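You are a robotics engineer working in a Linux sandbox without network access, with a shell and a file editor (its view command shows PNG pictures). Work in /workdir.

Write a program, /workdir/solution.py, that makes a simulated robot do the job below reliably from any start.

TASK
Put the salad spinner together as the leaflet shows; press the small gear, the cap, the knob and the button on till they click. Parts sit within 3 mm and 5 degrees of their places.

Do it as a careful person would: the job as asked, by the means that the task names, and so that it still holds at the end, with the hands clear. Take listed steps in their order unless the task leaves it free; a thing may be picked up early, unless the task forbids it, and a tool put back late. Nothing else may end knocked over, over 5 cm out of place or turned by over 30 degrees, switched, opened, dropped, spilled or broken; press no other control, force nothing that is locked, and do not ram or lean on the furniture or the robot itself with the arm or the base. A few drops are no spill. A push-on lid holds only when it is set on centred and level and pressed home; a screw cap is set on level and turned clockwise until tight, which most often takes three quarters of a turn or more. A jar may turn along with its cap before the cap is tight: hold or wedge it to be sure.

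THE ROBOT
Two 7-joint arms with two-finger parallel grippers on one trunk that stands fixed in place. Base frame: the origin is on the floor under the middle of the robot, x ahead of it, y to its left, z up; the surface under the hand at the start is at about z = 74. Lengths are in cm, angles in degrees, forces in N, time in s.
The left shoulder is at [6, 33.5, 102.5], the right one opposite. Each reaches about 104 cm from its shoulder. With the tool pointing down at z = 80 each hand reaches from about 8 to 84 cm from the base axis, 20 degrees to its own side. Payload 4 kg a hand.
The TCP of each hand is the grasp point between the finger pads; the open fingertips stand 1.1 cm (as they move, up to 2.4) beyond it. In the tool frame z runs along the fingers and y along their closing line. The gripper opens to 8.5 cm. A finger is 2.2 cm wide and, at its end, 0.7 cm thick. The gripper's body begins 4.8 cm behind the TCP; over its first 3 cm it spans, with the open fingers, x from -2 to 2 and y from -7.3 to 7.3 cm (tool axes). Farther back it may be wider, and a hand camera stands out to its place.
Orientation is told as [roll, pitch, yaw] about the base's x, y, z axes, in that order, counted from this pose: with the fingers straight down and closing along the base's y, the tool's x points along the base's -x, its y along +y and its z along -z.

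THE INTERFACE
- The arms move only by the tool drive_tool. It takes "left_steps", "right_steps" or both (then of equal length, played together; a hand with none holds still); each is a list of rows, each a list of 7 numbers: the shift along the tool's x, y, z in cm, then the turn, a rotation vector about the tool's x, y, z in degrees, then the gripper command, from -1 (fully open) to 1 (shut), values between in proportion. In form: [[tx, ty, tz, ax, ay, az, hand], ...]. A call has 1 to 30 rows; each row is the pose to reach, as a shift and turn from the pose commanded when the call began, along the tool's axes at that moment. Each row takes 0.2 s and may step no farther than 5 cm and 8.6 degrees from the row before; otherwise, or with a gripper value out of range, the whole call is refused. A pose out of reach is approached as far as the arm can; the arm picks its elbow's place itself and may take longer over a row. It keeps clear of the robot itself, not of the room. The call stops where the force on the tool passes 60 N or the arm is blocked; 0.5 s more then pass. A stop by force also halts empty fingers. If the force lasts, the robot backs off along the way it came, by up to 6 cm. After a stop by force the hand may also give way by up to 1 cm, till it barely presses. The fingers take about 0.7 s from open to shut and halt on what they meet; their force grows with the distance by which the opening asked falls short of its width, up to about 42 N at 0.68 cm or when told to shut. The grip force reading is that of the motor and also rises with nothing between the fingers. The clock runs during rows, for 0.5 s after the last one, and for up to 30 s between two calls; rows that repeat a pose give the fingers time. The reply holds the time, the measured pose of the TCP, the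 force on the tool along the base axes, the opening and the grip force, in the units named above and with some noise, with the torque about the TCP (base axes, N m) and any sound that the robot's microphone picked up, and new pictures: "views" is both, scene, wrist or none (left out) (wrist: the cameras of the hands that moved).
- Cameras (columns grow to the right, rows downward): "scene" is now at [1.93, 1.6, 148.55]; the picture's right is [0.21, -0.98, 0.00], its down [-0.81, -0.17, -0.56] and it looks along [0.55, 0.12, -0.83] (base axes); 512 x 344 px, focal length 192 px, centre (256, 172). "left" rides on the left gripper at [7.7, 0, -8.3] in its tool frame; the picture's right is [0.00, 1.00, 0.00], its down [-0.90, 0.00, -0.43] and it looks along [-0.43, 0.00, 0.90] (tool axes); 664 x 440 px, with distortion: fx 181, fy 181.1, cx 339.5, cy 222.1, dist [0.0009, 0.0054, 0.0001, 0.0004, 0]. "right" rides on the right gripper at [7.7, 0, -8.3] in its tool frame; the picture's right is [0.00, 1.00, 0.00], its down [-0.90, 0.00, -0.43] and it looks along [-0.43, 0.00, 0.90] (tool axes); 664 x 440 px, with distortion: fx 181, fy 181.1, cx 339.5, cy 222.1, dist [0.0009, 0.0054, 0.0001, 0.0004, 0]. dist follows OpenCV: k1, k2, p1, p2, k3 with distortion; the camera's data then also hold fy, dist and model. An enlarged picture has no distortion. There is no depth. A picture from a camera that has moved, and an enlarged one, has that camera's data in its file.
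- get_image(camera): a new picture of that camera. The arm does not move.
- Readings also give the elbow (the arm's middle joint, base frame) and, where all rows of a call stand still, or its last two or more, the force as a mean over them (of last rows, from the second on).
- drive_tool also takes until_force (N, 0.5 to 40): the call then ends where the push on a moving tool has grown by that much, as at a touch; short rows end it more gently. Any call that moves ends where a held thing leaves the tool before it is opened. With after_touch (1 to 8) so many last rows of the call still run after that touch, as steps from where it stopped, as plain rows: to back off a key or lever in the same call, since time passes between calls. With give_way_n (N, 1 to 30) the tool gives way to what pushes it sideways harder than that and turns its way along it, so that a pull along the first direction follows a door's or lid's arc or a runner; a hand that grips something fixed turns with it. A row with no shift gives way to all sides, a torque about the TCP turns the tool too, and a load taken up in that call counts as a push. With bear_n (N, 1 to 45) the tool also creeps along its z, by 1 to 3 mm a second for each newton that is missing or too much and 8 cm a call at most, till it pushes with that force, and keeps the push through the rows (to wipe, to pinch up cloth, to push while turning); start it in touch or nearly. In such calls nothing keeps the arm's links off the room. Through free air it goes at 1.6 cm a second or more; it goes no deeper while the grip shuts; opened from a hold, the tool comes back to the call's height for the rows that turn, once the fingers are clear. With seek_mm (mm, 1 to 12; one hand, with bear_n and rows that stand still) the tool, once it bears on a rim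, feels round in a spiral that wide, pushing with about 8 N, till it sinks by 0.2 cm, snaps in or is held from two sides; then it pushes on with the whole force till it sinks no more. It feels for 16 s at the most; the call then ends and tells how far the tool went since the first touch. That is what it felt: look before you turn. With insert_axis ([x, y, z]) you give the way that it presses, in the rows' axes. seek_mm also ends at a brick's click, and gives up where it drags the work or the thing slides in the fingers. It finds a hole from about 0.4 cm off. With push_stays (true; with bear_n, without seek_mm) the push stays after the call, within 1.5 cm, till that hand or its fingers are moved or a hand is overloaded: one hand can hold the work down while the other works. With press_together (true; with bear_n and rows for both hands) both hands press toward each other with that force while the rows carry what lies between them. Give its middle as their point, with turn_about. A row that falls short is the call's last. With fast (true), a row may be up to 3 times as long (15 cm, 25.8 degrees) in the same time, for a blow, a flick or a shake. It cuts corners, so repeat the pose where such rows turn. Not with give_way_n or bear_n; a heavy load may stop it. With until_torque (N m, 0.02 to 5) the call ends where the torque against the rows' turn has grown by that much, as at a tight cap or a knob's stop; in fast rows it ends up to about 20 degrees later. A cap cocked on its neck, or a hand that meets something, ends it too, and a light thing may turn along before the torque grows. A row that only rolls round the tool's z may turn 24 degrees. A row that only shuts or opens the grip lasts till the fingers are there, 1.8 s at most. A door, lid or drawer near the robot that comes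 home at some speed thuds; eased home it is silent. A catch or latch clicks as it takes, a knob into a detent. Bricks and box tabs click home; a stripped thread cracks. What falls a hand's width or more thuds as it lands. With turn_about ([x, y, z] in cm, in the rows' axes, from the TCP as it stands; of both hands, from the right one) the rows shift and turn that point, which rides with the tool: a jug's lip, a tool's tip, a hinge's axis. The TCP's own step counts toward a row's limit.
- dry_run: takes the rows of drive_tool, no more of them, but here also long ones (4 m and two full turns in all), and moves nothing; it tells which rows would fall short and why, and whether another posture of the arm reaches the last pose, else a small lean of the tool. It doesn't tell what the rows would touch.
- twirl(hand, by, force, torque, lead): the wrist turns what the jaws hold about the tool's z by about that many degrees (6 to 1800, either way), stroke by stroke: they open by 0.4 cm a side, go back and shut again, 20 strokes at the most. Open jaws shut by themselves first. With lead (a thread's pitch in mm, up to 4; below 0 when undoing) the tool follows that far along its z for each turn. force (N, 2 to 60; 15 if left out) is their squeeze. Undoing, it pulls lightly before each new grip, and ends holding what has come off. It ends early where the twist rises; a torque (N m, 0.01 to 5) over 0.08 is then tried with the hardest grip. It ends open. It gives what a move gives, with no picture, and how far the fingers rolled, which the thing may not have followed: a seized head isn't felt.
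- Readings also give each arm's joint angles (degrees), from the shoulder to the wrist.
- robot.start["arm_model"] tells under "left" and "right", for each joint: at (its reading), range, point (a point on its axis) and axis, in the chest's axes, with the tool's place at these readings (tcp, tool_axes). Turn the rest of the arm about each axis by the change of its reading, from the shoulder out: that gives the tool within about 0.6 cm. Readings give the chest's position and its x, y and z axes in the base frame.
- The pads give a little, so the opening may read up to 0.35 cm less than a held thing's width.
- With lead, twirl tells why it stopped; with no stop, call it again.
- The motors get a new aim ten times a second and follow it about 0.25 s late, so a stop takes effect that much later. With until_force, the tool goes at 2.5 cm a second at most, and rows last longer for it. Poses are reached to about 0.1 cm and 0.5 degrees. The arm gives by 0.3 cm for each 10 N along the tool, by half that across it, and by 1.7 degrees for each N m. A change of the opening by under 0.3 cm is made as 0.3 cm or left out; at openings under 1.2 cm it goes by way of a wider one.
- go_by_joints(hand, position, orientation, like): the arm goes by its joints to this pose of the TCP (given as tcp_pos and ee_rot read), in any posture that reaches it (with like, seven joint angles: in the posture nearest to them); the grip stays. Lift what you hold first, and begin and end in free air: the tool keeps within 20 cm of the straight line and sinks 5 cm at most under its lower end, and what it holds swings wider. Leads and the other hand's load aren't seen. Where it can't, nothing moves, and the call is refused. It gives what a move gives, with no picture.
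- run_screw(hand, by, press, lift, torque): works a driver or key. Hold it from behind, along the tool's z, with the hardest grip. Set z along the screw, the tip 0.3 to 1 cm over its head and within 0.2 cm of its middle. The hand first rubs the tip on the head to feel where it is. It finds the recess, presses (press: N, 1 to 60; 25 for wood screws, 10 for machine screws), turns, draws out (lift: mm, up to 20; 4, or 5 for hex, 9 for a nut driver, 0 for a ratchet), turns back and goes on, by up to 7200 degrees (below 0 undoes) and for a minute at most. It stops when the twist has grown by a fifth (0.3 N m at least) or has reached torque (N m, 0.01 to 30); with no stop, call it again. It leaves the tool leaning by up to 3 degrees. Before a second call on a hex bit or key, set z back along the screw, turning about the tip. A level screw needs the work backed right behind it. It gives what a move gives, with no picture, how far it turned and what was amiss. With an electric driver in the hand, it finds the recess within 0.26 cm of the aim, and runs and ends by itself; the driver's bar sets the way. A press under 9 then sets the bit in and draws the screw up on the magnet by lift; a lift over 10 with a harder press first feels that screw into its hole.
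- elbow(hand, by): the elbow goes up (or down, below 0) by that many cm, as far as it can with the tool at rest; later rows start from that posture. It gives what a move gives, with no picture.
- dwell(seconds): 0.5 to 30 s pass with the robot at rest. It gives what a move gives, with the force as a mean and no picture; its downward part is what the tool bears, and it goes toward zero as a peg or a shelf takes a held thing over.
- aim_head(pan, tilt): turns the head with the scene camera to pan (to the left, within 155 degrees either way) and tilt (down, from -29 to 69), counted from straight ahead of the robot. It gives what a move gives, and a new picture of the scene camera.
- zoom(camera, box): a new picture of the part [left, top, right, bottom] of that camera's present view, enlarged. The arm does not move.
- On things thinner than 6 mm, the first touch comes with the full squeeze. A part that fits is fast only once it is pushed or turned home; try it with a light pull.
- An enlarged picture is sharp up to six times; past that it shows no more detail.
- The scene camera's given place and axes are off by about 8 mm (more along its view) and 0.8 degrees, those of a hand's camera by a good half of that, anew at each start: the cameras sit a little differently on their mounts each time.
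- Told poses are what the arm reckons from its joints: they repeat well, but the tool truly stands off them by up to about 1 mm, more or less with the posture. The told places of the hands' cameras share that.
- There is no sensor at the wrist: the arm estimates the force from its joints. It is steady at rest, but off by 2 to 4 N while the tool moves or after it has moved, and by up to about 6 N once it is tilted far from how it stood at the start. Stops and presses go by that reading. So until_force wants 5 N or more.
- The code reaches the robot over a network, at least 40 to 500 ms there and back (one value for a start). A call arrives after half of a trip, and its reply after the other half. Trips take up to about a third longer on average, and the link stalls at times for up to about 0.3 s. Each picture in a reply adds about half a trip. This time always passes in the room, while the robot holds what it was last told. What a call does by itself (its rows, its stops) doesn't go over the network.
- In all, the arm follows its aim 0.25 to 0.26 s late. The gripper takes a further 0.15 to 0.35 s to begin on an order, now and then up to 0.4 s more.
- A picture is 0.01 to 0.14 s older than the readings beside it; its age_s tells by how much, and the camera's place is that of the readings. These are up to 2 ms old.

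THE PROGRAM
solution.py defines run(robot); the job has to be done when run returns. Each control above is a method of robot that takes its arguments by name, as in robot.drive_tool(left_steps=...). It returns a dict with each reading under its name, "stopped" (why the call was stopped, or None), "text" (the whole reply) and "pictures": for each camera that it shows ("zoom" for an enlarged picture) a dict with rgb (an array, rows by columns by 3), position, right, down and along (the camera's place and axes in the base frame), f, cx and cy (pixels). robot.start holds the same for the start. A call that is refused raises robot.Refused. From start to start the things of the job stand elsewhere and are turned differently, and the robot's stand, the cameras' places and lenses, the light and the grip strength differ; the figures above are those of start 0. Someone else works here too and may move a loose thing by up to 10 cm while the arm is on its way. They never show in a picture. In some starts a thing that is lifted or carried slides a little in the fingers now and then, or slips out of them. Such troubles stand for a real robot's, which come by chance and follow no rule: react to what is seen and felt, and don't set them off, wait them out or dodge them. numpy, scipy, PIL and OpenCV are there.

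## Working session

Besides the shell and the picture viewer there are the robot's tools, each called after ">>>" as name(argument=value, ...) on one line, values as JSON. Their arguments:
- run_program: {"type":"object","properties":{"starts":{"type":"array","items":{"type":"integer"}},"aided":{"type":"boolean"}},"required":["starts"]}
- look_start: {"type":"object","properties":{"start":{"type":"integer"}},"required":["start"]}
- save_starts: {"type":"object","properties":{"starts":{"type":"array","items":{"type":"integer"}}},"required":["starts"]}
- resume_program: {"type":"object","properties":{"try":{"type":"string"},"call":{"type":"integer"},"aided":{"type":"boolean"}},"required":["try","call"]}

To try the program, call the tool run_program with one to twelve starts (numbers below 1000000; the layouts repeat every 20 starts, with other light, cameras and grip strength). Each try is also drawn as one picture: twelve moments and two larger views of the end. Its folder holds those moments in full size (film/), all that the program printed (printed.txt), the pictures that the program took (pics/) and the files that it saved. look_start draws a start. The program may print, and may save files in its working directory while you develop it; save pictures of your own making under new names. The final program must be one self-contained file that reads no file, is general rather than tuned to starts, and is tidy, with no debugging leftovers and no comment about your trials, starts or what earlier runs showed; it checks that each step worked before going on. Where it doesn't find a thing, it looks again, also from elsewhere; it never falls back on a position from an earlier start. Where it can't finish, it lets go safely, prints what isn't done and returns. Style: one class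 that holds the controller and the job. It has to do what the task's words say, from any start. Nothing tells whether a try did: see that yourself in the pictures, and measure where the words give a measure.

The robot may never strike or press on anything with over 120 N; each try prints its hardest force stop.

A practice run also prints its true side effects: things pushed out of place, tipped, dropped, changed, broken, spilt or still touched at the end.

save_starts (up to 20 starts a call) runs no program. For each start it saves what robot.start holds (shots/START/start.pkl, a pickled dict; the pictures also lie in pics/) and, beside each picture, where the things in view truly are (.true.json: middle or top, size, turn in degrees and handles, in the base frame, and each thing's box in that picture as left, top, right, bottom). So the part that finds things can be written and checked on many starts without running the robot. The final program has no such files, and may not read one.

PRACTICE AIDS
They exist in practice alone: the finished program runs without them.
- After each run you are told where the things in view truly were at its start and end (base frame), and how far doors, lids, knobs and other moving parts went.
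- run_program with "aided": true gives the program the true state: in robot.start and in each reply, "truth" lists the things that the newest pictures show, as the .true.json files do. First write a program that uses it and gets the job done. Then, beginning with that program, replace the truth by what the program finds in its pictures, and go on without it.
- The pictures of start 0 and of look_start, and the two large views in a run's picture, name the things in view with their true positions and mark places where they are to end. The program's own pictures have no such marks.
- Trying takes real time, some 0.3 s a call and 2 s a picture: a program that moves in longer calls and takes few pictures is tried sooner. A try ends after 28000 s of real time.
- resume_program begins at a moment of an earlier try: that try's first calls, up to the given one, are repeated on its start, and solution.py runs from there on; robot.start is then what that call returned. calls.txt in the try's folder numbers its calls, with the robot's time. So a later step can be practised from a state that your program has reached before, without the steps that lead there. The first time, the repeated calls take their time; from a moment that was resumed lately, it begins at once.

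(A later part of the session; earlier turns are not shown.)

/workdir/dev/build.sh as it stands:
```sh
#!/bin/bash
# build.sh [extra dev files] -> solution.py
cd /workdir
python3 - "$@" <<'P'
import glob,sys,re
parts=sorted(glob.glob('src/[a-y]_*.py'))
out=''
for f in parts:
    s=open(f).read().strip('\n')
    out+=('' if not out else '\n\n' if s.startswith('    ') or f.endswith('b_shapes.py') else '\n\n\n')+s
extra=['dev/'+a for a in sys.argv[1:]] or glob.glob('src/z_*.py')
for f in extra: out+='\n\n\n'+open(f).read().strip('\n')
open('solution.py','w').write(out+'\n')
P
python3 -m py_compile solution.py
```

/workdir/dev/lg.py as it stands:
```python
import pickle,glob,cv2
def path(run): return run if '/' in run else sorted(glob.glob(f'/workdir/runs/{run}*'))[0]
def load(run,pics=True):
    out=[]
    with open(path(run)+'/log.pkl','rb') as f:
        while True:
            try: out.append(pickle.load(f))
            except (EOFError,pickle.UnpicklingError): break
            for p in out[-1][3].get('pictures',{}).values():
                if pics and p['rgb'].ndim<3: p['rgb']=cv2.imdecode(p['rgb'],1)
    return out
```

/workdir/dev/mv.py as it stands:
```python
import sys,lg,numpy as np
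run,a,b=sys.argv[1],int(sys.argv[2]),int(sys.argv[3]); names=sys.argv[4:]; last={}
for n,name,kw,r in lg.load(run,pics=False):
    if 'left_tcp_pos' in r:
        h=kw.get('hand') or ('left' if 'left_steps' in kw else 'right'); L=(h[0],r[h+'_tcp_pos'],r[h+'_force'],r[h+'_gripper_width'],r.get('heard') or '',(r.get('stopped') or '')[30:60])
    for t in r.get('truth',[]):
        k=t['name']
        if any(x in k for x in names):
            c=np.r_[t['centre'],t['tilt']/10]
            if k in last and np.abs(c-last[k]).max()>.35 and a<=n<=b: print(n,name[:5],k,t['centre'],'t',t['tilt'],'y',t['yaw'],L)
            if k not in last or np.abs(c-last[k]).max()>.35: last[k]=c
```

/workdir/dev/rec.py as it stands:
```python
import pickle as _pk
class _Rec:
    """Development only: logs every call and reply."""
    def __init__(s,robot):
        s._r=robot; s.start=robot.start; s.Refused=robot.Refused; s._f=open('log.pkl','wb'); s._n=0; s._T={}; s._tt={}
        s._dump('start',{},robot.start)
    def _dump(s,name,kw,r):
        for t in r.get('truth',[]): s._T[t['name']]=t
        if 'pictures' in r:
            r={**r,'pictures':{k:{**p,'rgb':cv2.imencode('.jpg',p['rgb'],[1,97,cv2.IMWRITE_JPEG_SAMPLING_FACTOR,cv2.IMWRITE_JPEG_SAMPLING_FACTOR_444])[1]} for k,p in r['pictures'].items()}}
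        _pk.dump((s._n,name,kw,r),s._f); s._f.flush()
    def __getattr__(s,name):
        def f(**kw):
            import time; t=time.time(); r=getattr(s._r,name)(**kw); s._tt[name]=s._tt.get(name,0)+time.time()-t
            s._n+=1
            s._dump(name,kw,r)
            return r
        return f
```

View /workdir/runs/030_start5847/film.png

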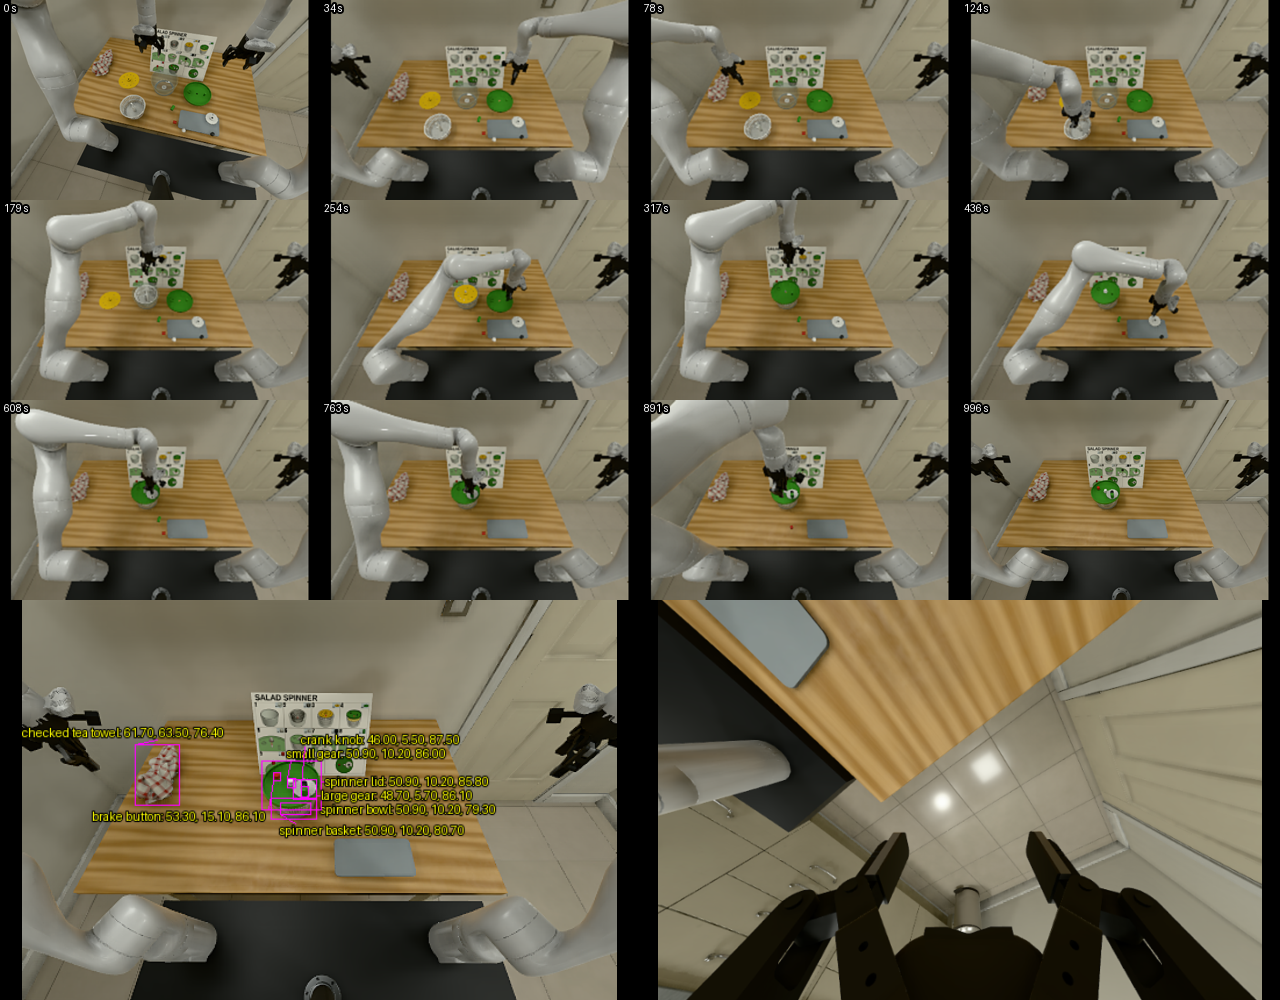

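View /workdir/runs/030_start902368/film.png

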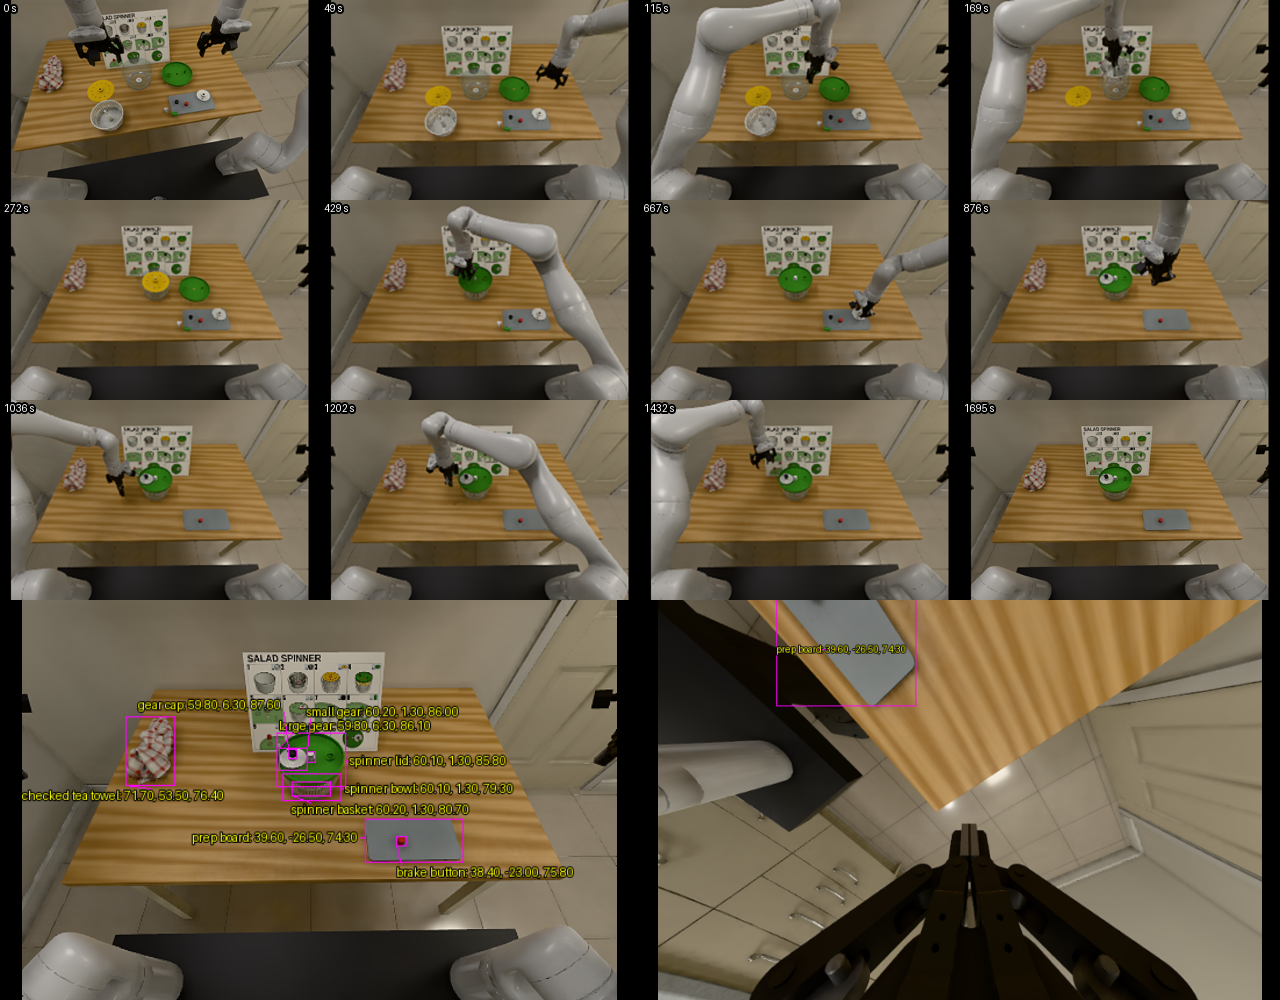

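View /workdir/runs/030_start256044/film.png

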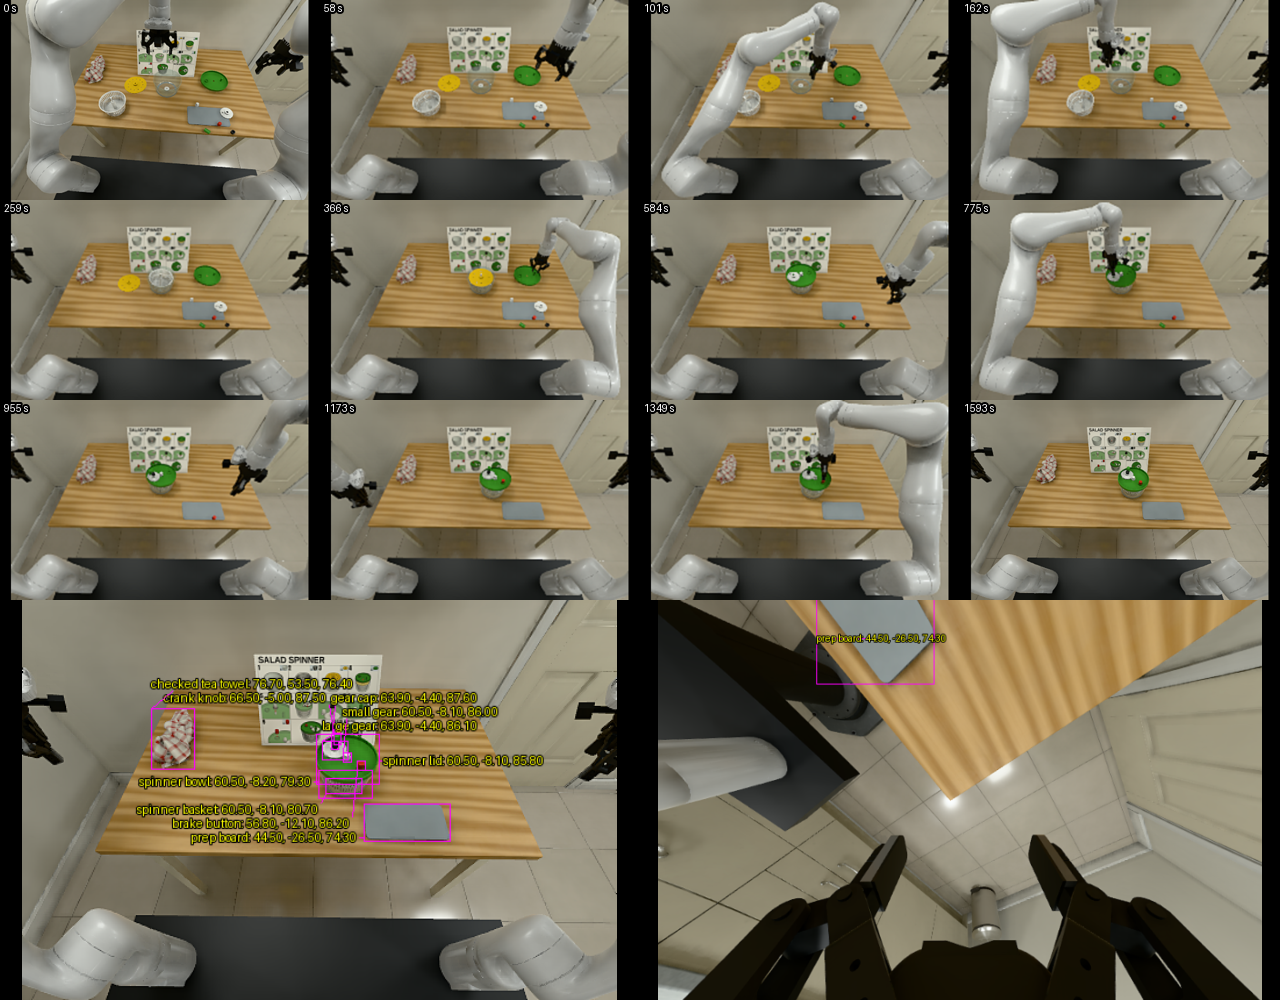

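```bash
cd /workdir; cat > dev/sheet.py <<'E'
import sys,glob,os,json,cv2,numpy as np
run=sorted(glob.glob(f'/workdir/runs/{sys.argv[1]}*'))[0]; out=sys.argv[2]
fs=sorted(glob.glob(run+'/pics/*_zoom.png')+glob.glob(run+'/pics/*_scene.png'),key=lambda f:int(os.path.basename(f).split('_')[0]))
num=lambda f:int(os.path.basename(f).split('_')[0])
a,b=int(sys.argv[3]),int(sys.argv[4]); fs=[f for f in fs if a<=num(f)<=b]
W=int(sys.argv[5]) if len(sys.argv)>5 else 320; H=W*2//3; C=1280//W
T=[]
for f in fs:
    im=cv2.resize(cv2.imread(f),(W,H),interpolation=cv2.INTER_AREA); cv2.putText(im,str(num(f)),(3,16),0,.55,(0,255,255),2); T.append(im)
while len(T)%C: T.append(np.zeros_like(T[0]))
cv2.imwrite(out,np.vstack([np.hstack(T[i:i+C]) for i in range(0,len(T),C)]))
print(len(fs))
E
cat runs/030_start902368/pics/$(ls runs/030_start902368/pics | grep zoom.json | head -30 | tail -1); echo; awk '$2>760 && $2<900' runs/030_start902368/calls.txt | awk '{printf "%s:%s:%s ",$1,int($2),substr($4,1,2)}'; echo; ls runs/030_start902368/pics | grep png | sed 's/_zoom.png//' | sort -n | tr '\n' ' '; echo; grep -c dry runs/030_start902368/calls.txt; ls runs/030_start5847/pics | grep png | sort -n | tail -8
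```

```text
{"position": [40.22, 12.62, 108.05], "right": [-0.8582, 0.5133, 0.002], "down": [0.4644, 0.775, 0.4286], "along": [0.2185, 0.3688, -0.9034], "f": 428.8, "cx": 715.7, "cy": 414.7, "age_s": 0.041}
349:760:zo 350:762:dr 351:763:dr 352:764:dr 353:764:dr 354:767:dr 355:769:dr 356:771:dr 357:773:dr 358:776:dr 359:776:zo 360:778:dr 361:779:zo 362:785:dr 363:787:dr 364:788:dr 365:789:dr 366:793:dr 367:794:dr 368:796:dr 369:797:dr 370:799:dr 371:800:dr 372:802:dr 373:803:dr 374:805:dr 375:806:dr 376:809:dr 377:815:dr 378:815:zo 379:817:dr 380:818:zo 381:822:dr 382:823:zo 383:825:dr 384:825:zo 385:828:dr 386:828:zo 387:838:dr 388:842:dr 389:842:zo 390:844:dr 391:845:dr 392:846:zo 393:852:dr 394:854:dr 395:854:zo 396:857:dr 397:857:zo 398:862:dr 399:863:dr 400:864:zo 401:866:dr 402:869:dr 403:869:zo 404:875:dr 405:879:go 406:880:ai 407:880:zo 408:880:zo 409:885:dr 410:889:dr 411:889:zo 412:891:dr 413:893:dr 414:893:zo 415:896:dr 416:896:zo 
000_left.png 000_right.png 000_scene.png 007_scene.png 008 009 013 017 019 023 026 030 032 040 044 046 050 052 055 057 060 064 067 070 072 076 078 082 084 089 098 099 107 110 113 116 119 122 129 139 140 151 154 160 162 166 168 174 185 189 201 203 206 208 214 226 227 236 238 242 245 247 250 252 255 258 264 273 284 286 289 292 296 305 306 316 319 333 337 340 342 347 355 356 364 366 370 373 375 377 380 383 388 395 396 406 408 426 428 430 432 435 438 441 444 446 449 452 456_scene.png 457 458 461 464 466 469 471 473 475 477 481 484 486 489 492 494 496 499 502 505 508 510 512 515 520 524 526 528 531 533 536 539 542 547 551 554 556 558 561 564 566 569_scene.png 570 571 574 577 580 583 585 587 590 593 595 597 601 603 606 609 611 614 617 622 625 628 631 633 635 638 641 643 645 647 650 653 656 659 662 665 668_scene.png 669 670 673 676 678 680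 683 686 689 691 693 696 698 702 705 707 710 715 717 719 722 724 727 729 733 735 740 743 746 749 751 754 756 758 761_scene.png 762 763 766 769 772 774 776 778 781 784 786 788 791 794 796 798 801 804 806 
8
503_zoom.png
506_zoom.png
508_zoom.png
513_zoom.png
520_zoom.png
521_zoom.png
531_zoom.png
533_zoom.png
```

```bash
cd /workdir; python3 dev/sheet.py 030_start902368 pics/s1.png 330 440 256;  python3 dev/sheet.py 030_start5847 pics/s2.png 500 540 426
```

```text
26
9
```

View /workdir/pics/s1.png

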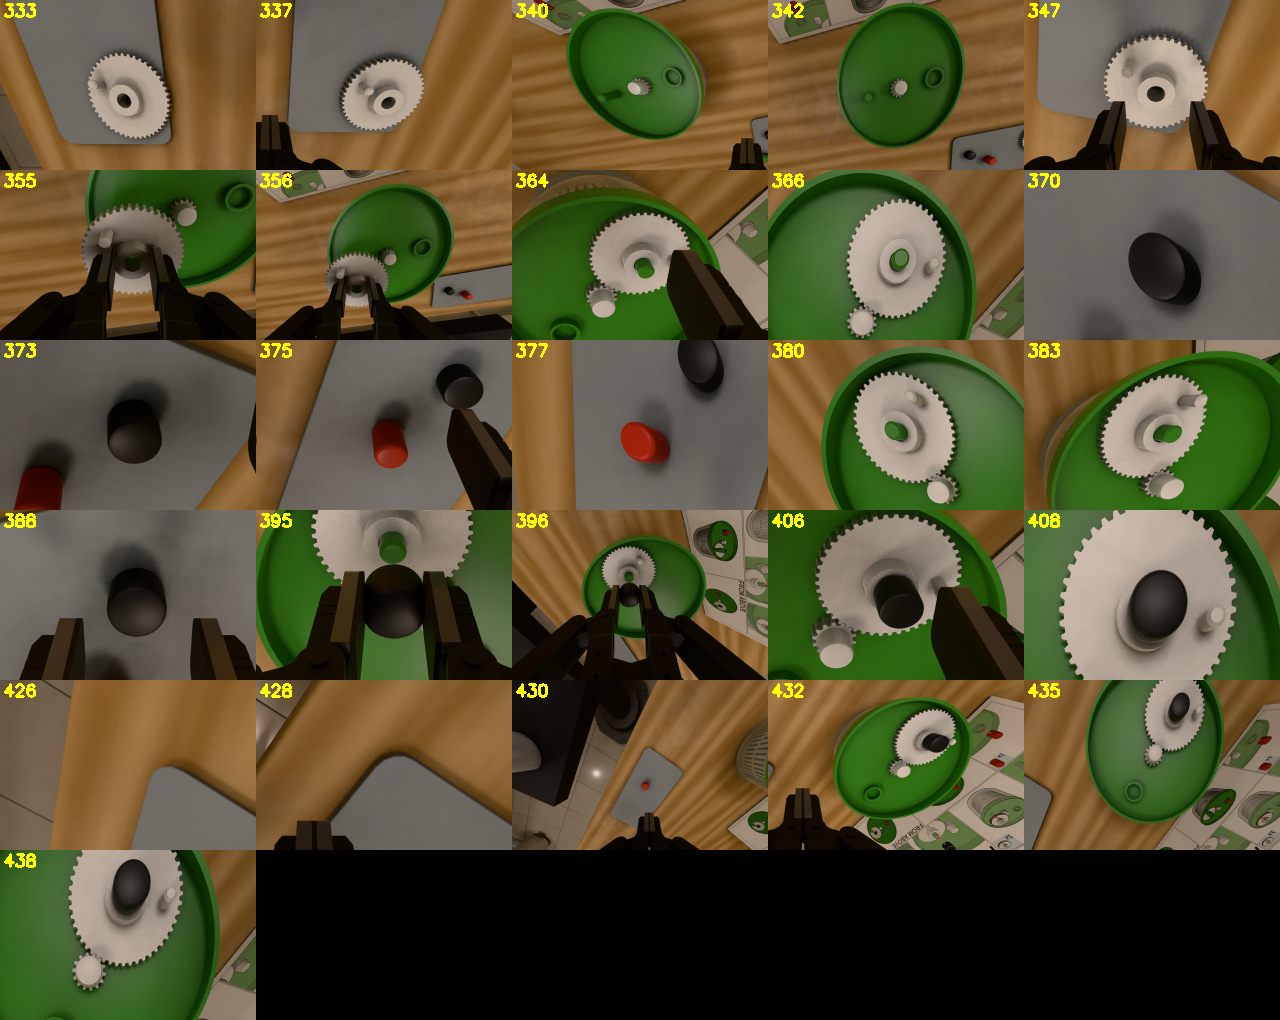

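View /workdir/pics/s2.png

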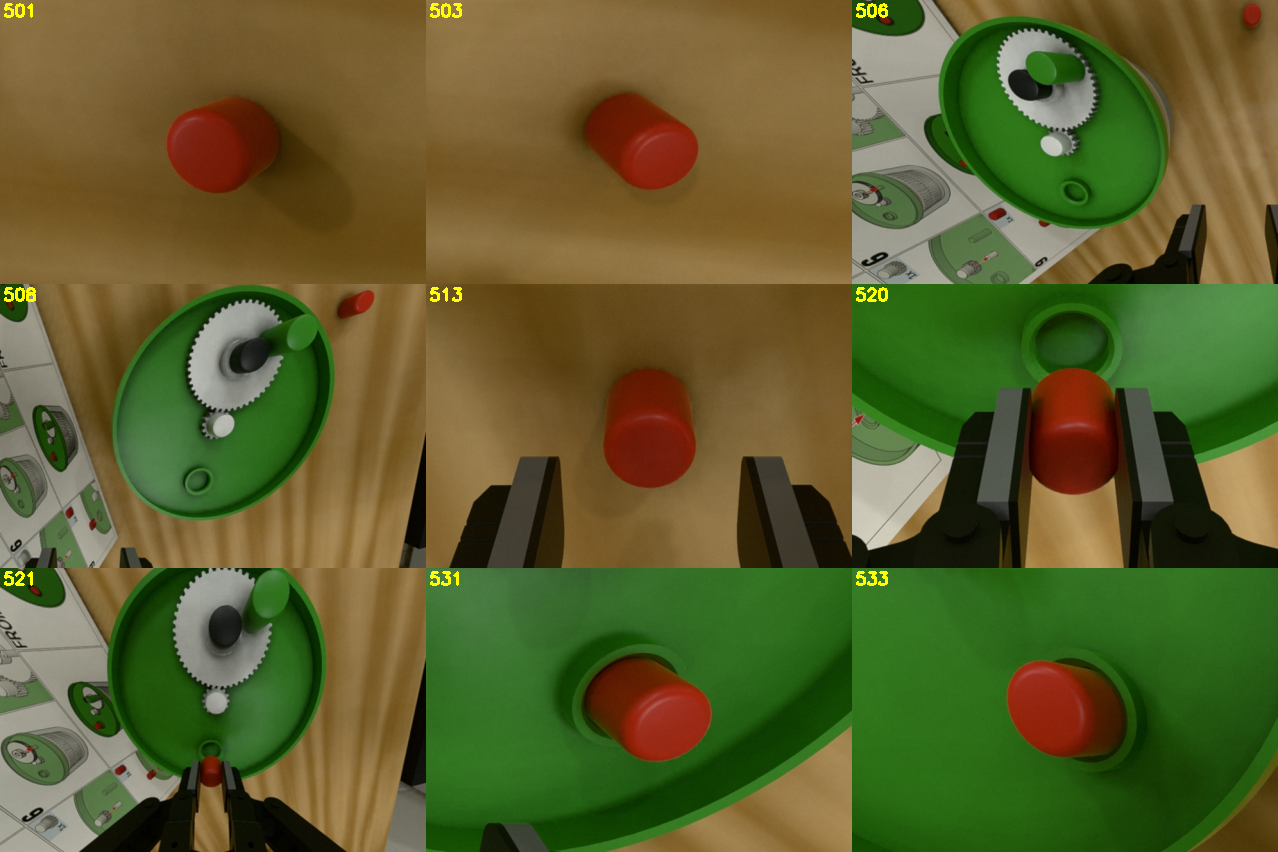

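```bash
cd /workdir; R=runs/030_start902368; python3 - <<'E'
import cv2,numpy as np,glob
R='/workdir/runs/030_start902368/'
T=[]
for f in sorted(glob.glob(R+'film/*.png'))[1:9]:
    im=cv2.imread(f); h,w=im.shape[:2]
    c=im[int(h*.5):int(h*.75),int(w*.5):int(w*.85)]
    c=cv2.resize(c,(320,160),interpolation=cv2.INTER_CUBIC); cv2.putText(c,f.split('_')[-1],(3,16),0,.55,(0,255,255),2); T.append(c)
top=np.vstack([np.hstack(T[:4]),np.hstack(T[4:])])
T=[]
for n in (286,289,292,296,305,306,316,319,342,356,373,396):
    c=cv2.resize(cv2.imread(R+f'pics/{n}_zoom.png'),(320,213),interpolation=cv2.INTER_AREA); cv2.putText(c,str(n),(3,16),0,.55,(0,255,255),2); T.append(c)
cv2.imwrite('/workdir/pics/s1.png',np.vstack([top]+[np.hstack(T[i:i+4]) for i in (0,4,8)]))
E
python3 dev/sheet.py 030_start902368 pics/s2.png 234 285 256
```

```text
12
```

View /workdir/pics/s1.png

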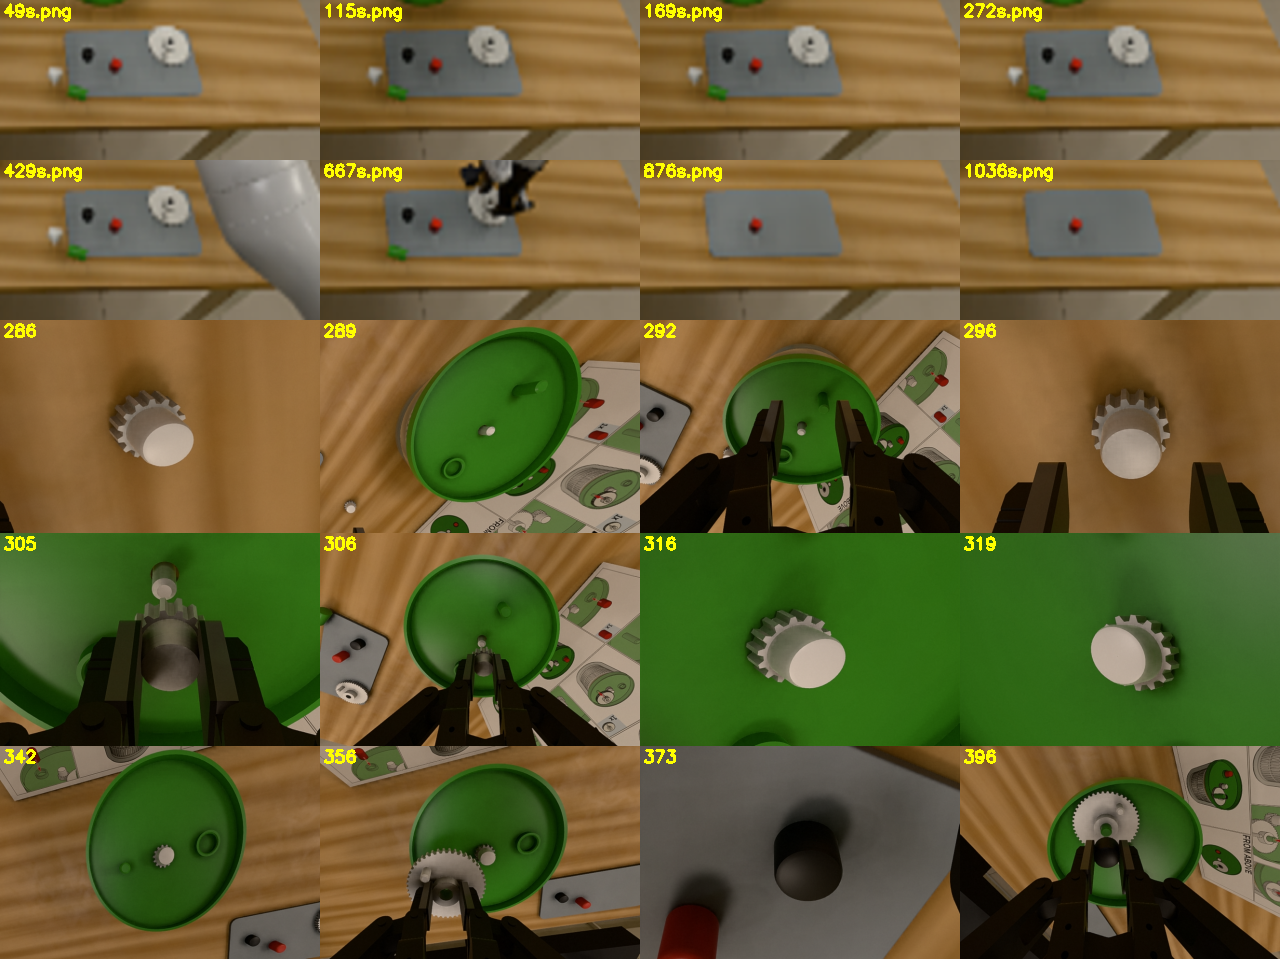

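```bash
cd /workdir; dev/build.sh rec.py dbg.py; awk '$2>640 && $2<700' runs/030_start902368/calls.txt | awk '{printf "%s:%s:%s ",$1,$2,substr($4,1,3)}'; echo; awk '$2>950 && $2<1180' runs/030_start256044/calls.txt | awk '{printf "%s:%s:%s ",$1,int($2),substr($4,1,2)}'; ls runs/030_start256044/pics | grep png | sed 's/_zoom.png//' | sort -n | tail -130 | tr '\n' ' '
```

```text
295:641.1:dri 296:641.3:zoo 297:644.4:dri 298:644.7:zoo 299:647.6:dri 300:652.0:dri 301:661.7:dri 302:662.6:dri 303:662.8:zoo 304:664.7:dri 305:666.7:dri 306:668.6:dri 307:670.5:dri 308:677.5:dri 309:680.2:dri 310:680.5:zoo 311:681.0:zoo 312:682.8:dri 313:683.7:dri 314:687.8:dri 315:689.6:dri 316:691.1:dri 317:693.0:dri 318:698.2:dri 319:698.5:zoo 
478:951:dr 479:954:dr 480:964:dr 481:964:zo 482:965:dr 483:966:dr 484:968:dr 485:970:dr 486:971:dr 487:978:dr 488:980:dr 489:980:zo 490:980:zo 491:982:dr 492:982:dr 493:985:dr 494:986:dr 495:987:dr 496:989:dr 497:989:zo 498:989:zo 499:994:dr 500:997:dr 501:999:dr 502:1002:dr 503:1005:go 504:1010:dr 505:1011:dr 506:1011:zo 507:1014:dr 508:1016:dr 509:1017:zo 510:1020:dr 511:1023:go 512:1027:dr 513:1032:dr 514:1032:zo 515:1034:dr 516:1034:zo 517:1037:dr 518:1039:dr 519:1039:zo 520:1042:dr 521:1042:zo 522:1044:dr 523:1044:zo 524:1047:dr 525:1047:zo 526:1048:dr 527:1048:zo 528:1051:dr 529:1055:go 530:1056:ai 531:1056:zo 532:1056:zo 533:1060:dr 534:1064:dr 535:1064:zo 536:1067:dr 537:1067:zo 538:1069:dr 539:1072:dr 540:1072:zo 541:1075:dr 542:1077:dr 543:1077:zo 544:1081:dr 545:1081:zo 546:1083:dr 547:1085:dr 548:1085:zo 549:1088:dr 550:1091:go 551:1095:dr 552:1099:dr 553:1099:zo 554:1102:dr 555:1102:zo 556:1104:dr 557:1107:dr 558:1107:zo 559:1110:dr 560:1110:zo 561:1113:dr 562:1114:dr 563:1114:zo 564:1118:dr 565:1121:dr 566:1121:zo 567:1123:dr 568:1123:zo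 569:1124:dr 570:1124:zo 571:1127:dr 572:1127:zo 573:1130:dr 574:1131:dr 575:1131:zo 576:1135:dr 577:1138:dr 578:1138:zo 579:1142:dr 580:1142:zo 581:1145:dr 582:1145:zo 583:1147:dr 584:1149:go 585:1152:dr 586:1156:dr 587:1156:zo 588:1158:dr 589:1158:zo 590:1161:dr 591:1163:go 592:1165:dr 593:1169:dr 594:1169:zo 595:1172:dr 596:1172:zo 597:1174:dr 598:1176:go 371 378 389 392 395 398 403 413 414 422 424 441 443 445 454 462 472 474 477 481 485 492 493 500 503 521 523 526 528 533 541 542 549 550 559 562 567 569 572 574 576 578 580 583_scene.png 584 585 588 590 593 596 598 601 606 608 611 613 617 620 622 624 626 629 632 634 636 641 643 648 651 656 658 663 665 667 670_scene.png 671 672 675 677 679 681 684 687 689 691 694 696 701 707 709 711 714 716 718 721 724 726 729 732 734 739 746 747 750 760 762 765 767 770 773 777 784 785 794 804 806 809 812 814 819 827 837 839 842 844 848 854 855 864 867 
```

>>> run_program(starts=[902368,256044], aided=true)

```text
start 902368: the program ran to its end; ended at 1577 s after 709 calls; force stops 0; side effects: spin knob on the floor; picture: runs/031_start902368/film.png
truly, at the start (base frame, cm): spinner bowl middle [60.0, 1.2, 79.3], turned -102.0 degrees; spinner basket middle [36.5, 18.4, 79.7], turned 111.0 degrees; basket cover middle [56.6, 24.3, 74.7], turned -93.0 degrees; spinner lid middle [60.6, -22.9, 75.9], turned -88.0 degrees; large gear middle [42.4, -34.1, 75.8], turned 150.0 degrees; small gear middle [37.2, -11.3, 75.1], turned 136.0 degrees; gear cap middle [40.7, -18.1, 75.4], turned 29.0 degrees; crank knob middle [33.6, -15.0, 75.7], turned -21.0 degrees; brake button middle [38.4, -23.0, 75.8], turned -63.0 degrees; prep board middle [39.6, -26.5, 74.3], turned -90.0 degrees
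truly, at the end (base frame, cm): spinner bowl middle [60.1, 1.2, 79.3], turned -102.0 degrees; spinner basket middle [60.2, 1.3, 80.7], turned 65.0 degrees; basket cover middle [60.1, 1.3, 83.8], turned -154.0 degrees; spinner lid middle [60.1, 1.3, 85.8], turned 93.0 degrees; large gear middle [59.9, 6.3, 86.1], turned 33.0 degrees; small gear middle [60.2, 1.3, 86.0], turned -92.0 degrees; gear cap middle [59.9, 6.3, 87.6], turned 27.0 degrees; crank knob middle [49.8, -70.4, 1.0], turned -145.0 degrees; brake button middle [38.4, -23.0, 75.8], turned -63.0 degrees; checked tea towel middle [71.7, 53.5, 76.4], its own corners [[75.3, 48.5, 74.1], [59.6, 55.3, 74.1], [64.2, 46.8, 74.1], [90.3, 60.0, 74.1]], 17% lying open; prep board middle [39.6, -26.5, 74.3], turned -90.0 degrees
Trying again: the knob was not found
Trying again: the knob was not found
Trying again: the knob was not found
Trying again: the knob was not found
Not done: knob, button

start 256044: the program ran to its end; ended at 1004 s after 517 calls; force stops 0; side effects: none; picture: runs/031_start256044/film.png
truly, at the start (base frame, cm): spinner bowl middle [63.8, -0.5, 79.3], turned -78.0 degrees; spinner basket middle [46.1, 31.1, 79.7], turned 15.0 degrees; basket cover middle [66.6, 22.0, 74.7], turned -89.0 degrees; spinner lid middle [73.6, -34.2, 75.9], turned -85.0 degrees; large gear middle [47.0, -37.9, 75.8], turned 94.0 degrees; small gear middle [51.8, -20.4, 75.4], turned -112.0 degrees; gear cap middle [34.9, -39.1, 74.7], turned 73.0 degrees; crank knob middle [34.4, -24.6, 75.0], turned 146.0 degrees; brake button middle [39.0, -32.0, 75.8], turned 35.0 degrees; prep board middle [44.5, -26.5, 74.3], turned -90.0 degrees; spinner leaflet middle [86.3, 1.0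, 87.3], turned -89.0 degrees
truly, at the end (base frame, cm): spinner bowl middle [63.9, -0.5, 79.3], turned -78.0 degrees; spinner basket middle [63.9, -0.4, 80.7], turned -62.0 degrees; basket cover middle [63.9, -0.4, 83.8], turned -149.0 degrees; spinner lid middle [64.0, -0.4, 85.8], turned 110.0 degrees; large gear middle [62.3, 4.3, 86.1], turned 49.0 degrees; small gear middle [63.9, -0.4, 86.0], turned -143.0 degrees; gear cap middle [62.3, 4.3, 87.6], turned -49.0 degrees; crank knob middle [64.0, 6.3, 87.5], turned 35.0 degrees; brake button middle [65.9, -5.5, 86.1], turned 90.0 degrees; checked tea towel middle [76.7, 53.5, 76.4], its own corners [[80.3, 48.5, 74.1], [64.6, 55.3, 74.1], [69.2, 46.8, 74.1], [95.3, 60.0, 74.1]], 17% lying open; prep board middle [44.5, -26.5, 74.3], turned -90.0 degrees
Trying again: a move was stopped: stopped in row 8 (left hand): the held thing left the tool; the commanded pose is now the measured one
The salad spinner is assembled.
```

```bash
cd /workdir/dev; timeout 300 python3 mv.py 031_start902368 0 900 knob board | cut -c1-200 | head -30; grep -n "STEP\|plan \|MISHAP" ../runs/031_start902368/trace.txt | cut -c1-170 | head -40
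```

```text
259 drive crank knob [24.5, -14.0, 54.9] t 79 y 175.0 ('r', [42.38, -34.08, 78.1], [0.2, -0.4, 0.5], 2.62, '', '')
260 drive crank knob [49.7, -70.4, 1.0] t 90 y -145.0 ('r', [42.36, -34.11, 81.1], [0.0, -0.6, -0.8], 2.62, 'thud, thud, thud, thud', '')
7:49 l STEP basket t 109.0
9:54 l plan basket seat pick [ 36.  18.  85.   0.  -0. 105.] put [60.  1. 86.  0.  0. 59.] tips [0.  0.  8.4] p0 h1.50 o1.2 0.6s 1 dry
20:83 l STEP cover t 172.0
22:89 l plan cover seat pick [ 57.  24.  77.  -0.  -0. 120.] put [60.  1. 86.  0.  0. 59.] tips [0.   0.   0.42] p0 h0.90 o1.2 0.5s 1 dry
33:116 l STEP lid t 243.5
35:124 r plan lid seat pick [  61.  -28.   78.   -0.   -0. -208.] put [ 60.   6.  88.   0.   0. -27.] tips [5.   0.   1.35] p0 h1.50 o1.2 0.8s 1 dry
46:154 r STEP small gear t 324.5
53:173 r plan small gear stage t20 pick [  38.  -10.   77.    0.  -13. -131.] put [ 56. -21.  77.   0.  65. -75.] tips [0.36 0.42 2.05] p85 h0.85 o1.2 3.6s 3 dry
58:191 r STEP small gear t 402.7
61:197 r plan small gear seat pick [  56.  -20.   77.    0.   -0. -108.] put [ 60.   1.  88.   0.   0. -57.] tips [0.   0.   0.95] p0 h0.95 o1.2 0.4s 1 dry
75:238 r STEP large gear t 495.1
77:245 r plan large gear seat pick [ 42. -34.  78.  -0.   0. -75.] put [  60.    6.   88.    0.    0. -192.] tips [0.   0.   0.95] p0 h0.80 o1.2 0.8s 1 dry
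88:276 r STEP cap t 576.4
93:287 r plan cap seat pick [  41.  -18.   77.   -0.    0. -105.] put [  60.    6.   89.    0.    0. -114.] tips [0.   0.   0.25] p0 h1.10 o1.2 1.1s 1 dry
111:333 l STEP knob t 692.3
173:428 r MISHAP RuntimeError: the knob was not found @ ['bring', 'bring', 'locate', 'search'] [-6.4, 51.9, -46.4, 51.1, 35.1, 87.7, 87.6]
174:430 r STEP knob t 915.7
232:516 l MISHAP RuntimeError: the knob was not found @ ['bring', 'bring', 'locate', 'search'] [-6.6, 38.4, -39.3, 113.9, 36.5, 41.0, 23.5]
233:518 l STEP knob t 1120.6
291:605 l MISHAP RuntimeError: the knob was not found @ ['bring', 'bring', 'locate', 'search'] [-9.1, 59.3, -48.9, 73.8, 44.6, 66.6, 104.5]
292:607 l STEP knob t 1330.7
346:707 r MISHAP RuntimeError: the knob was not found @ ['bring', 'bring', 'locate', 'search'] [-55.1, 19.5, -51.7, 111.6, 18.2, 57.0, 83.9]
```

```bash
cd /workdir/dev; timeout 300 python3 - <<'E'
import lg,numpy as np
L=lg.load('031_start902368',pics=False)
last=None
for n,name,kw,r in L:
    T={t['name']:t for t in r.get('truth',[])}
    k=T.get('crank knob')
    if k and (last is None or np.abs(np.array(k['centre'])-last).max()>0.02 or 252<=n<=260) and n<262:
        last=np.array(k['centre'])
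        print(n,name[:5],r.get('t'),k['centre'],k['tilt'],k['yaw'],[ (T[x]['centre'],T[x]['tilt']) for x in ('prep board','large gear') if x in T],r.get('right_tcp_pos'),r.get('right_force'),r.get('right_gripper_width'),r.get('right_elbow'))
print(L[0][3]['truth'][0].keys()); print([t for t in L[0][3]['truth'] if t['name'] in('prep board','crank knob')])
E
```

```text
0 start 0.0 [33.6, -15.0, 75.7] 90 -21.0 [([39.6, -26.5, 74.3], 0), ([42.4, -34.1, 75.8], 0)] [44.66, -30.98, 105.27] [0.0, 0.0, 0.0] 8.51 [21.49, -52.1, 136.71]
252 drive 533.6 [33.6, -15.0, 75.7] 90 -21.0 [([39.6, -26.5, 74.3], 0), ([42.4, -34.1, 75.8], 0)] [42.38, -34.13, 81.0] [0.1, -1.8, 1.2] 3.87 [27.01, -46.9, 136.19]
253 zoom None [33.6, -15.0, 75.7] 90 -21.0 [([39.6, -26.5, 74.3], 0), ([42.4, -34.1, 75.8], 0)] None None None None
254 drive 535.4 [33.6, -15.0, 75.7] 90 -21.0 [([39.6, -26.5, 74.3], 0), ([42.4, -34.1, 75.8], 0)] [42.38, -34.09, 79.64] [0.0, -1.9, 0.1] 3.87 [28.1, -47.12, 135.41]
255 drive 536.3 [33.6, -15.0, 75.7] 90 -21.0 [([39.6, -26.5, 74.3], 0), ([42.4, -34.1, 75.8], 0)] [42.35, -34.07, 79.5] [0.1, -1.9, 0.4] 3.87 [28.2, -47.08, 135.3]
256 drive 537.2 [33.6, -15.0, 75.7] 90 -21.0 [([39.6, -26.5, 74.3], 0), ([42.4, -34.1, 75.8], 0)] [42.44, -34.11, 79.64] [0.7, -1.5, 0.1] 3.87 [28.0, -47.01, 135.48]
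257 drive 538.2 [33.6, -15.0, 75.7] 90 -21.0 [([39.6, -26.5, 74.3], 0), ([42.4, -34.1, 75.8], 0)] [42.39, -34.08, 79.54] [0.5, -0.2, -0.3] 3.87 [28.31, -46.71, 135.38]
258 drive 540.1 [33.6, -15.0, 75.7] 90 -21.0 [([39.6, -26.5, 74.3], 0), ([42.4, -34.1, 75.8], 0)] [42.38, -34.03, 78.07] [0.8, -0.4, 0.4] 3.87 [29.31, -46.81, 134.69]
259 drive 541.9 [24.5, -14.0, 54.9] 79 175.0 [([39.6, -26.5, 74.3], 0), ([42.5, -34.1, 75.8], 0)] [42.38, -34.08, 78.1] [0.2, -0.4, 0.5] 2.62 [29.31, -46.81, 134.69]
260 drive 543.6 [49.7, -70.4, 1.0] 90 -145.0 [([39.6, -26.5, 74.3], 0), ([42.5, -34.1, 78.8], 0)] [42.36, -34.11, 81.1] [0.0, -0.6, -0.8] 2.62 [26.9, -47.07, 136.19]
261 drive 550.6 [49.8, -70.4, 1.0] 90 -145.0 [([39.6, -26.5, 74.3], 0), ([55.1, -4.4, 89.9], 0)] [55.19, -4.47, 92.12] [0.6, -0.2, -0.5] 2.62 [33.1, -24.2, 133.5]
dict_keys(['name', 'centre', 'size', 'yaw', 'tilt', 'foot_top_z'])
[{'name': 'crank knob', 'centre': [33.6, -15.0, 75.7], 'size': [2.1, 2.1, 3.4], 'yaw': -21.0, 'tilt': 90, 'foot_top_z': [74.7, 76.8]}, {'name': 'prep board', 'centre': [39.6, -26.5, 74.3], 'size': [25.0, 12.5, 0.7], 'yaw': -90.0, 'tilt': 0, 'foot_top_z': [74.0, 74.7]}]
```

```bash
cd /workdir/dev; cat > spont.py <<'E'
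import sys,glob,os,lg,numpy as np
TN={'small gear':'small gear','large gear':'large gear','cap':'gear cap','knob':'crank knob','button':'brake button'}
for pre in sys.argv[1:]:
  for d in sorted(glob.glob(f'/workdir/runs/{pre}*')):
    run=os.path.basename(d)
    if not os.path.exists(d+'/trace.txt') or not os.path.exists(d+'/log.pkl'): continue
    steps=[(int(l.split()[0]),l.split('STEP ')[1].split(' t ')[0]) for l in open(d+'/trace.txt') if ' STEP ' in l]
    last={};out=[];tcp=None;prevw=None
    for n,name,kw,r in lg.load(run,pics=False):
        step=([s for m,s in steps if m<=n] or [None])[-1]
        if 'left_tcp_pos' in r:
            h=kw.get('hand') or ('left' if 'left_steps' in kw else 'right'); tcp=np.array(r[h+'_tcp_pos']); w=r[h+'_gripper_width']
        for t in r.get('truth',[]):
            for k,v in TN.items():
                if t['name']==v:
                    c=np.array(t['centre'])
                    if k in last and np.linalg.norm(c-last[k][0])>0.5 and k!=step and last[k][0][2]<78:
                        out.append(f"{n}:{k}(t{last[k][1]}) d{np.linalg.norm((c-last[k][0])[:2]):.1f} z{c[2]:.0f} in {step} hand{np.linalg.norm(tcp-last[k][0]):.0f} w{w:.1f}")
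                    if k not in last or np.linalg.norm(c-last[k][0])>0.5: last[k]=(c,t['tilt'])
    if out: print(run[:3],run[9:],'L%d'%(int(run[9:].split('_')[0])%20),' | '.join(out[:4]),flush=True)
E
timeout 550 python3 spont.py 01 02 031 2>&1 | cut -c1-260
```

```text
010 0 L0 206:small gear(t0) d0.1 z79 in None hand5 w1.9 | 264:large gear(t0) d0.0 z79 in None hand5 w2.5 | 300:cap(t26) d0.1 z78 in None hand5 w2.2 | 354:knob(t90) d0.1 z79 in None hand5 w2.1
011 104 L4 204:small gear(t22) d0.1 z78 in None hand5 w1.9 | 270:large gear(t0) d0.1 z79 in None hand5 w2.6
011 106 L6 346:small gear(t23) d0.1 z78 in None hand5 w1.9 | 428:large gear(t0) d0.1 z79 in None hand5 w2.6 | 466:cap(t23) d0.0 z78 in None hand5 w2.1 | 536:knob(t90) d0.1 z78 in None hand5 w2.1
011 107 L7 215:small gear(t22) d0.1 z78 in None hand5 w1.9 | 267:large gear(t0) d0.1 z79 in None hand5 w2.7 | 308:cap(t0) d0.0 z78 in None hand5 w2.2 | 361:knob(t90) d0.1 z78 in None hand5 w2.1
011 110 L10 393:small gear(t99) d0.5 z75 in None hand2 w3.6
015 102 L2 177:large gear(t0) d3.0 z76 in small gear hand22 w8.5
016 112 L12 248:button(t0) d8.1 z76 in cap hand9 w8.5
017 100 L0 199:knob(t90) d6.8 z76 in small gear hand6 w8.5
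017 103 L3 237:knob(t90) d5.1 z75 in large gear hand12 w0.0 | 238:knob(t105) d5.0 z75 in large gear hand14 w1.4
017 115 L15 332:button(t0) d1.3 z76 in knob hand7 w0.0
018 302 L2 279:knob(t90) d4.7 z75 in large gear hand17 w3.6
022 302 L2 148:knob(t90) d7.0 z75 in lid hand21 w2.2 | 149:knob(t90) d1.6 z75 in lid hand25 w0.0 | 221:knob(t90) d1.4 z75 in small gear hand20 w2.9
023 307 L7 230:knob(t90) d4.1 z75 in small gear hand12 w2.9
031 902368 L8 259:knob(t90) d9.2 z55 in large gear hand21 w2.6 | 260:knob(t79) d61.8 z1 in large gear hand38 w2.6
```

```bash
cd /workdir; python3 dev/sheet.py 030_start256044 pics/s1.png 520 572 426; for n in 541 542 549 550 559; do echo $n $(cut -c1-170 runs/030_start256044/pics/${n}_zoom.json); done
```

```text
14
541 {"position": [62.22, 1.55, 99.68], "right": [0.9037, 0.4282, -0.0033], "down": [0.3877, -0.8148, 0.431], "along": [0.1819, -0.3907, -0.9024], "f": 917.6, "cx": 337.2, "cy
542 {"position": [62.26, 1.47, 99.8], "right": [0.9042, 0.427, -0.0009], "down": [0.3857, -0.8159, 0.4306], "along": [0.1831, -0.3898, -0.9025], "f": 227.4, "cx": 325.8, "cy"
549 {"position": [62.4, 1.79, 98.67], "right": [0.9056, 0.424, -0.0127], "down": [0.3826, -0.8036, 0.4561], "along": [0.1832, -0.4179, -0.8899], "f": 917.9, "cx": 342.0, "cy"
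550 {"position": [62.4, 1.81, 98.65], "right": [0.9055, 0.4241, -0.0128], "down": [0.3827, -0.8035, 0.456], "along": [0.1831, -0.4179, -0.8899], "f": 210.8, "cx": 327.4, "cy"
559 {"position": [66.82, -5.89, 111.56], "right": [0.9964, -0.0854, -0.0024], "down": [-0.0761, -0.8988, 0.4318], "along": [-0.0391, -0.43, -0.902], "f": 355.6, "cx": 392.7,
```

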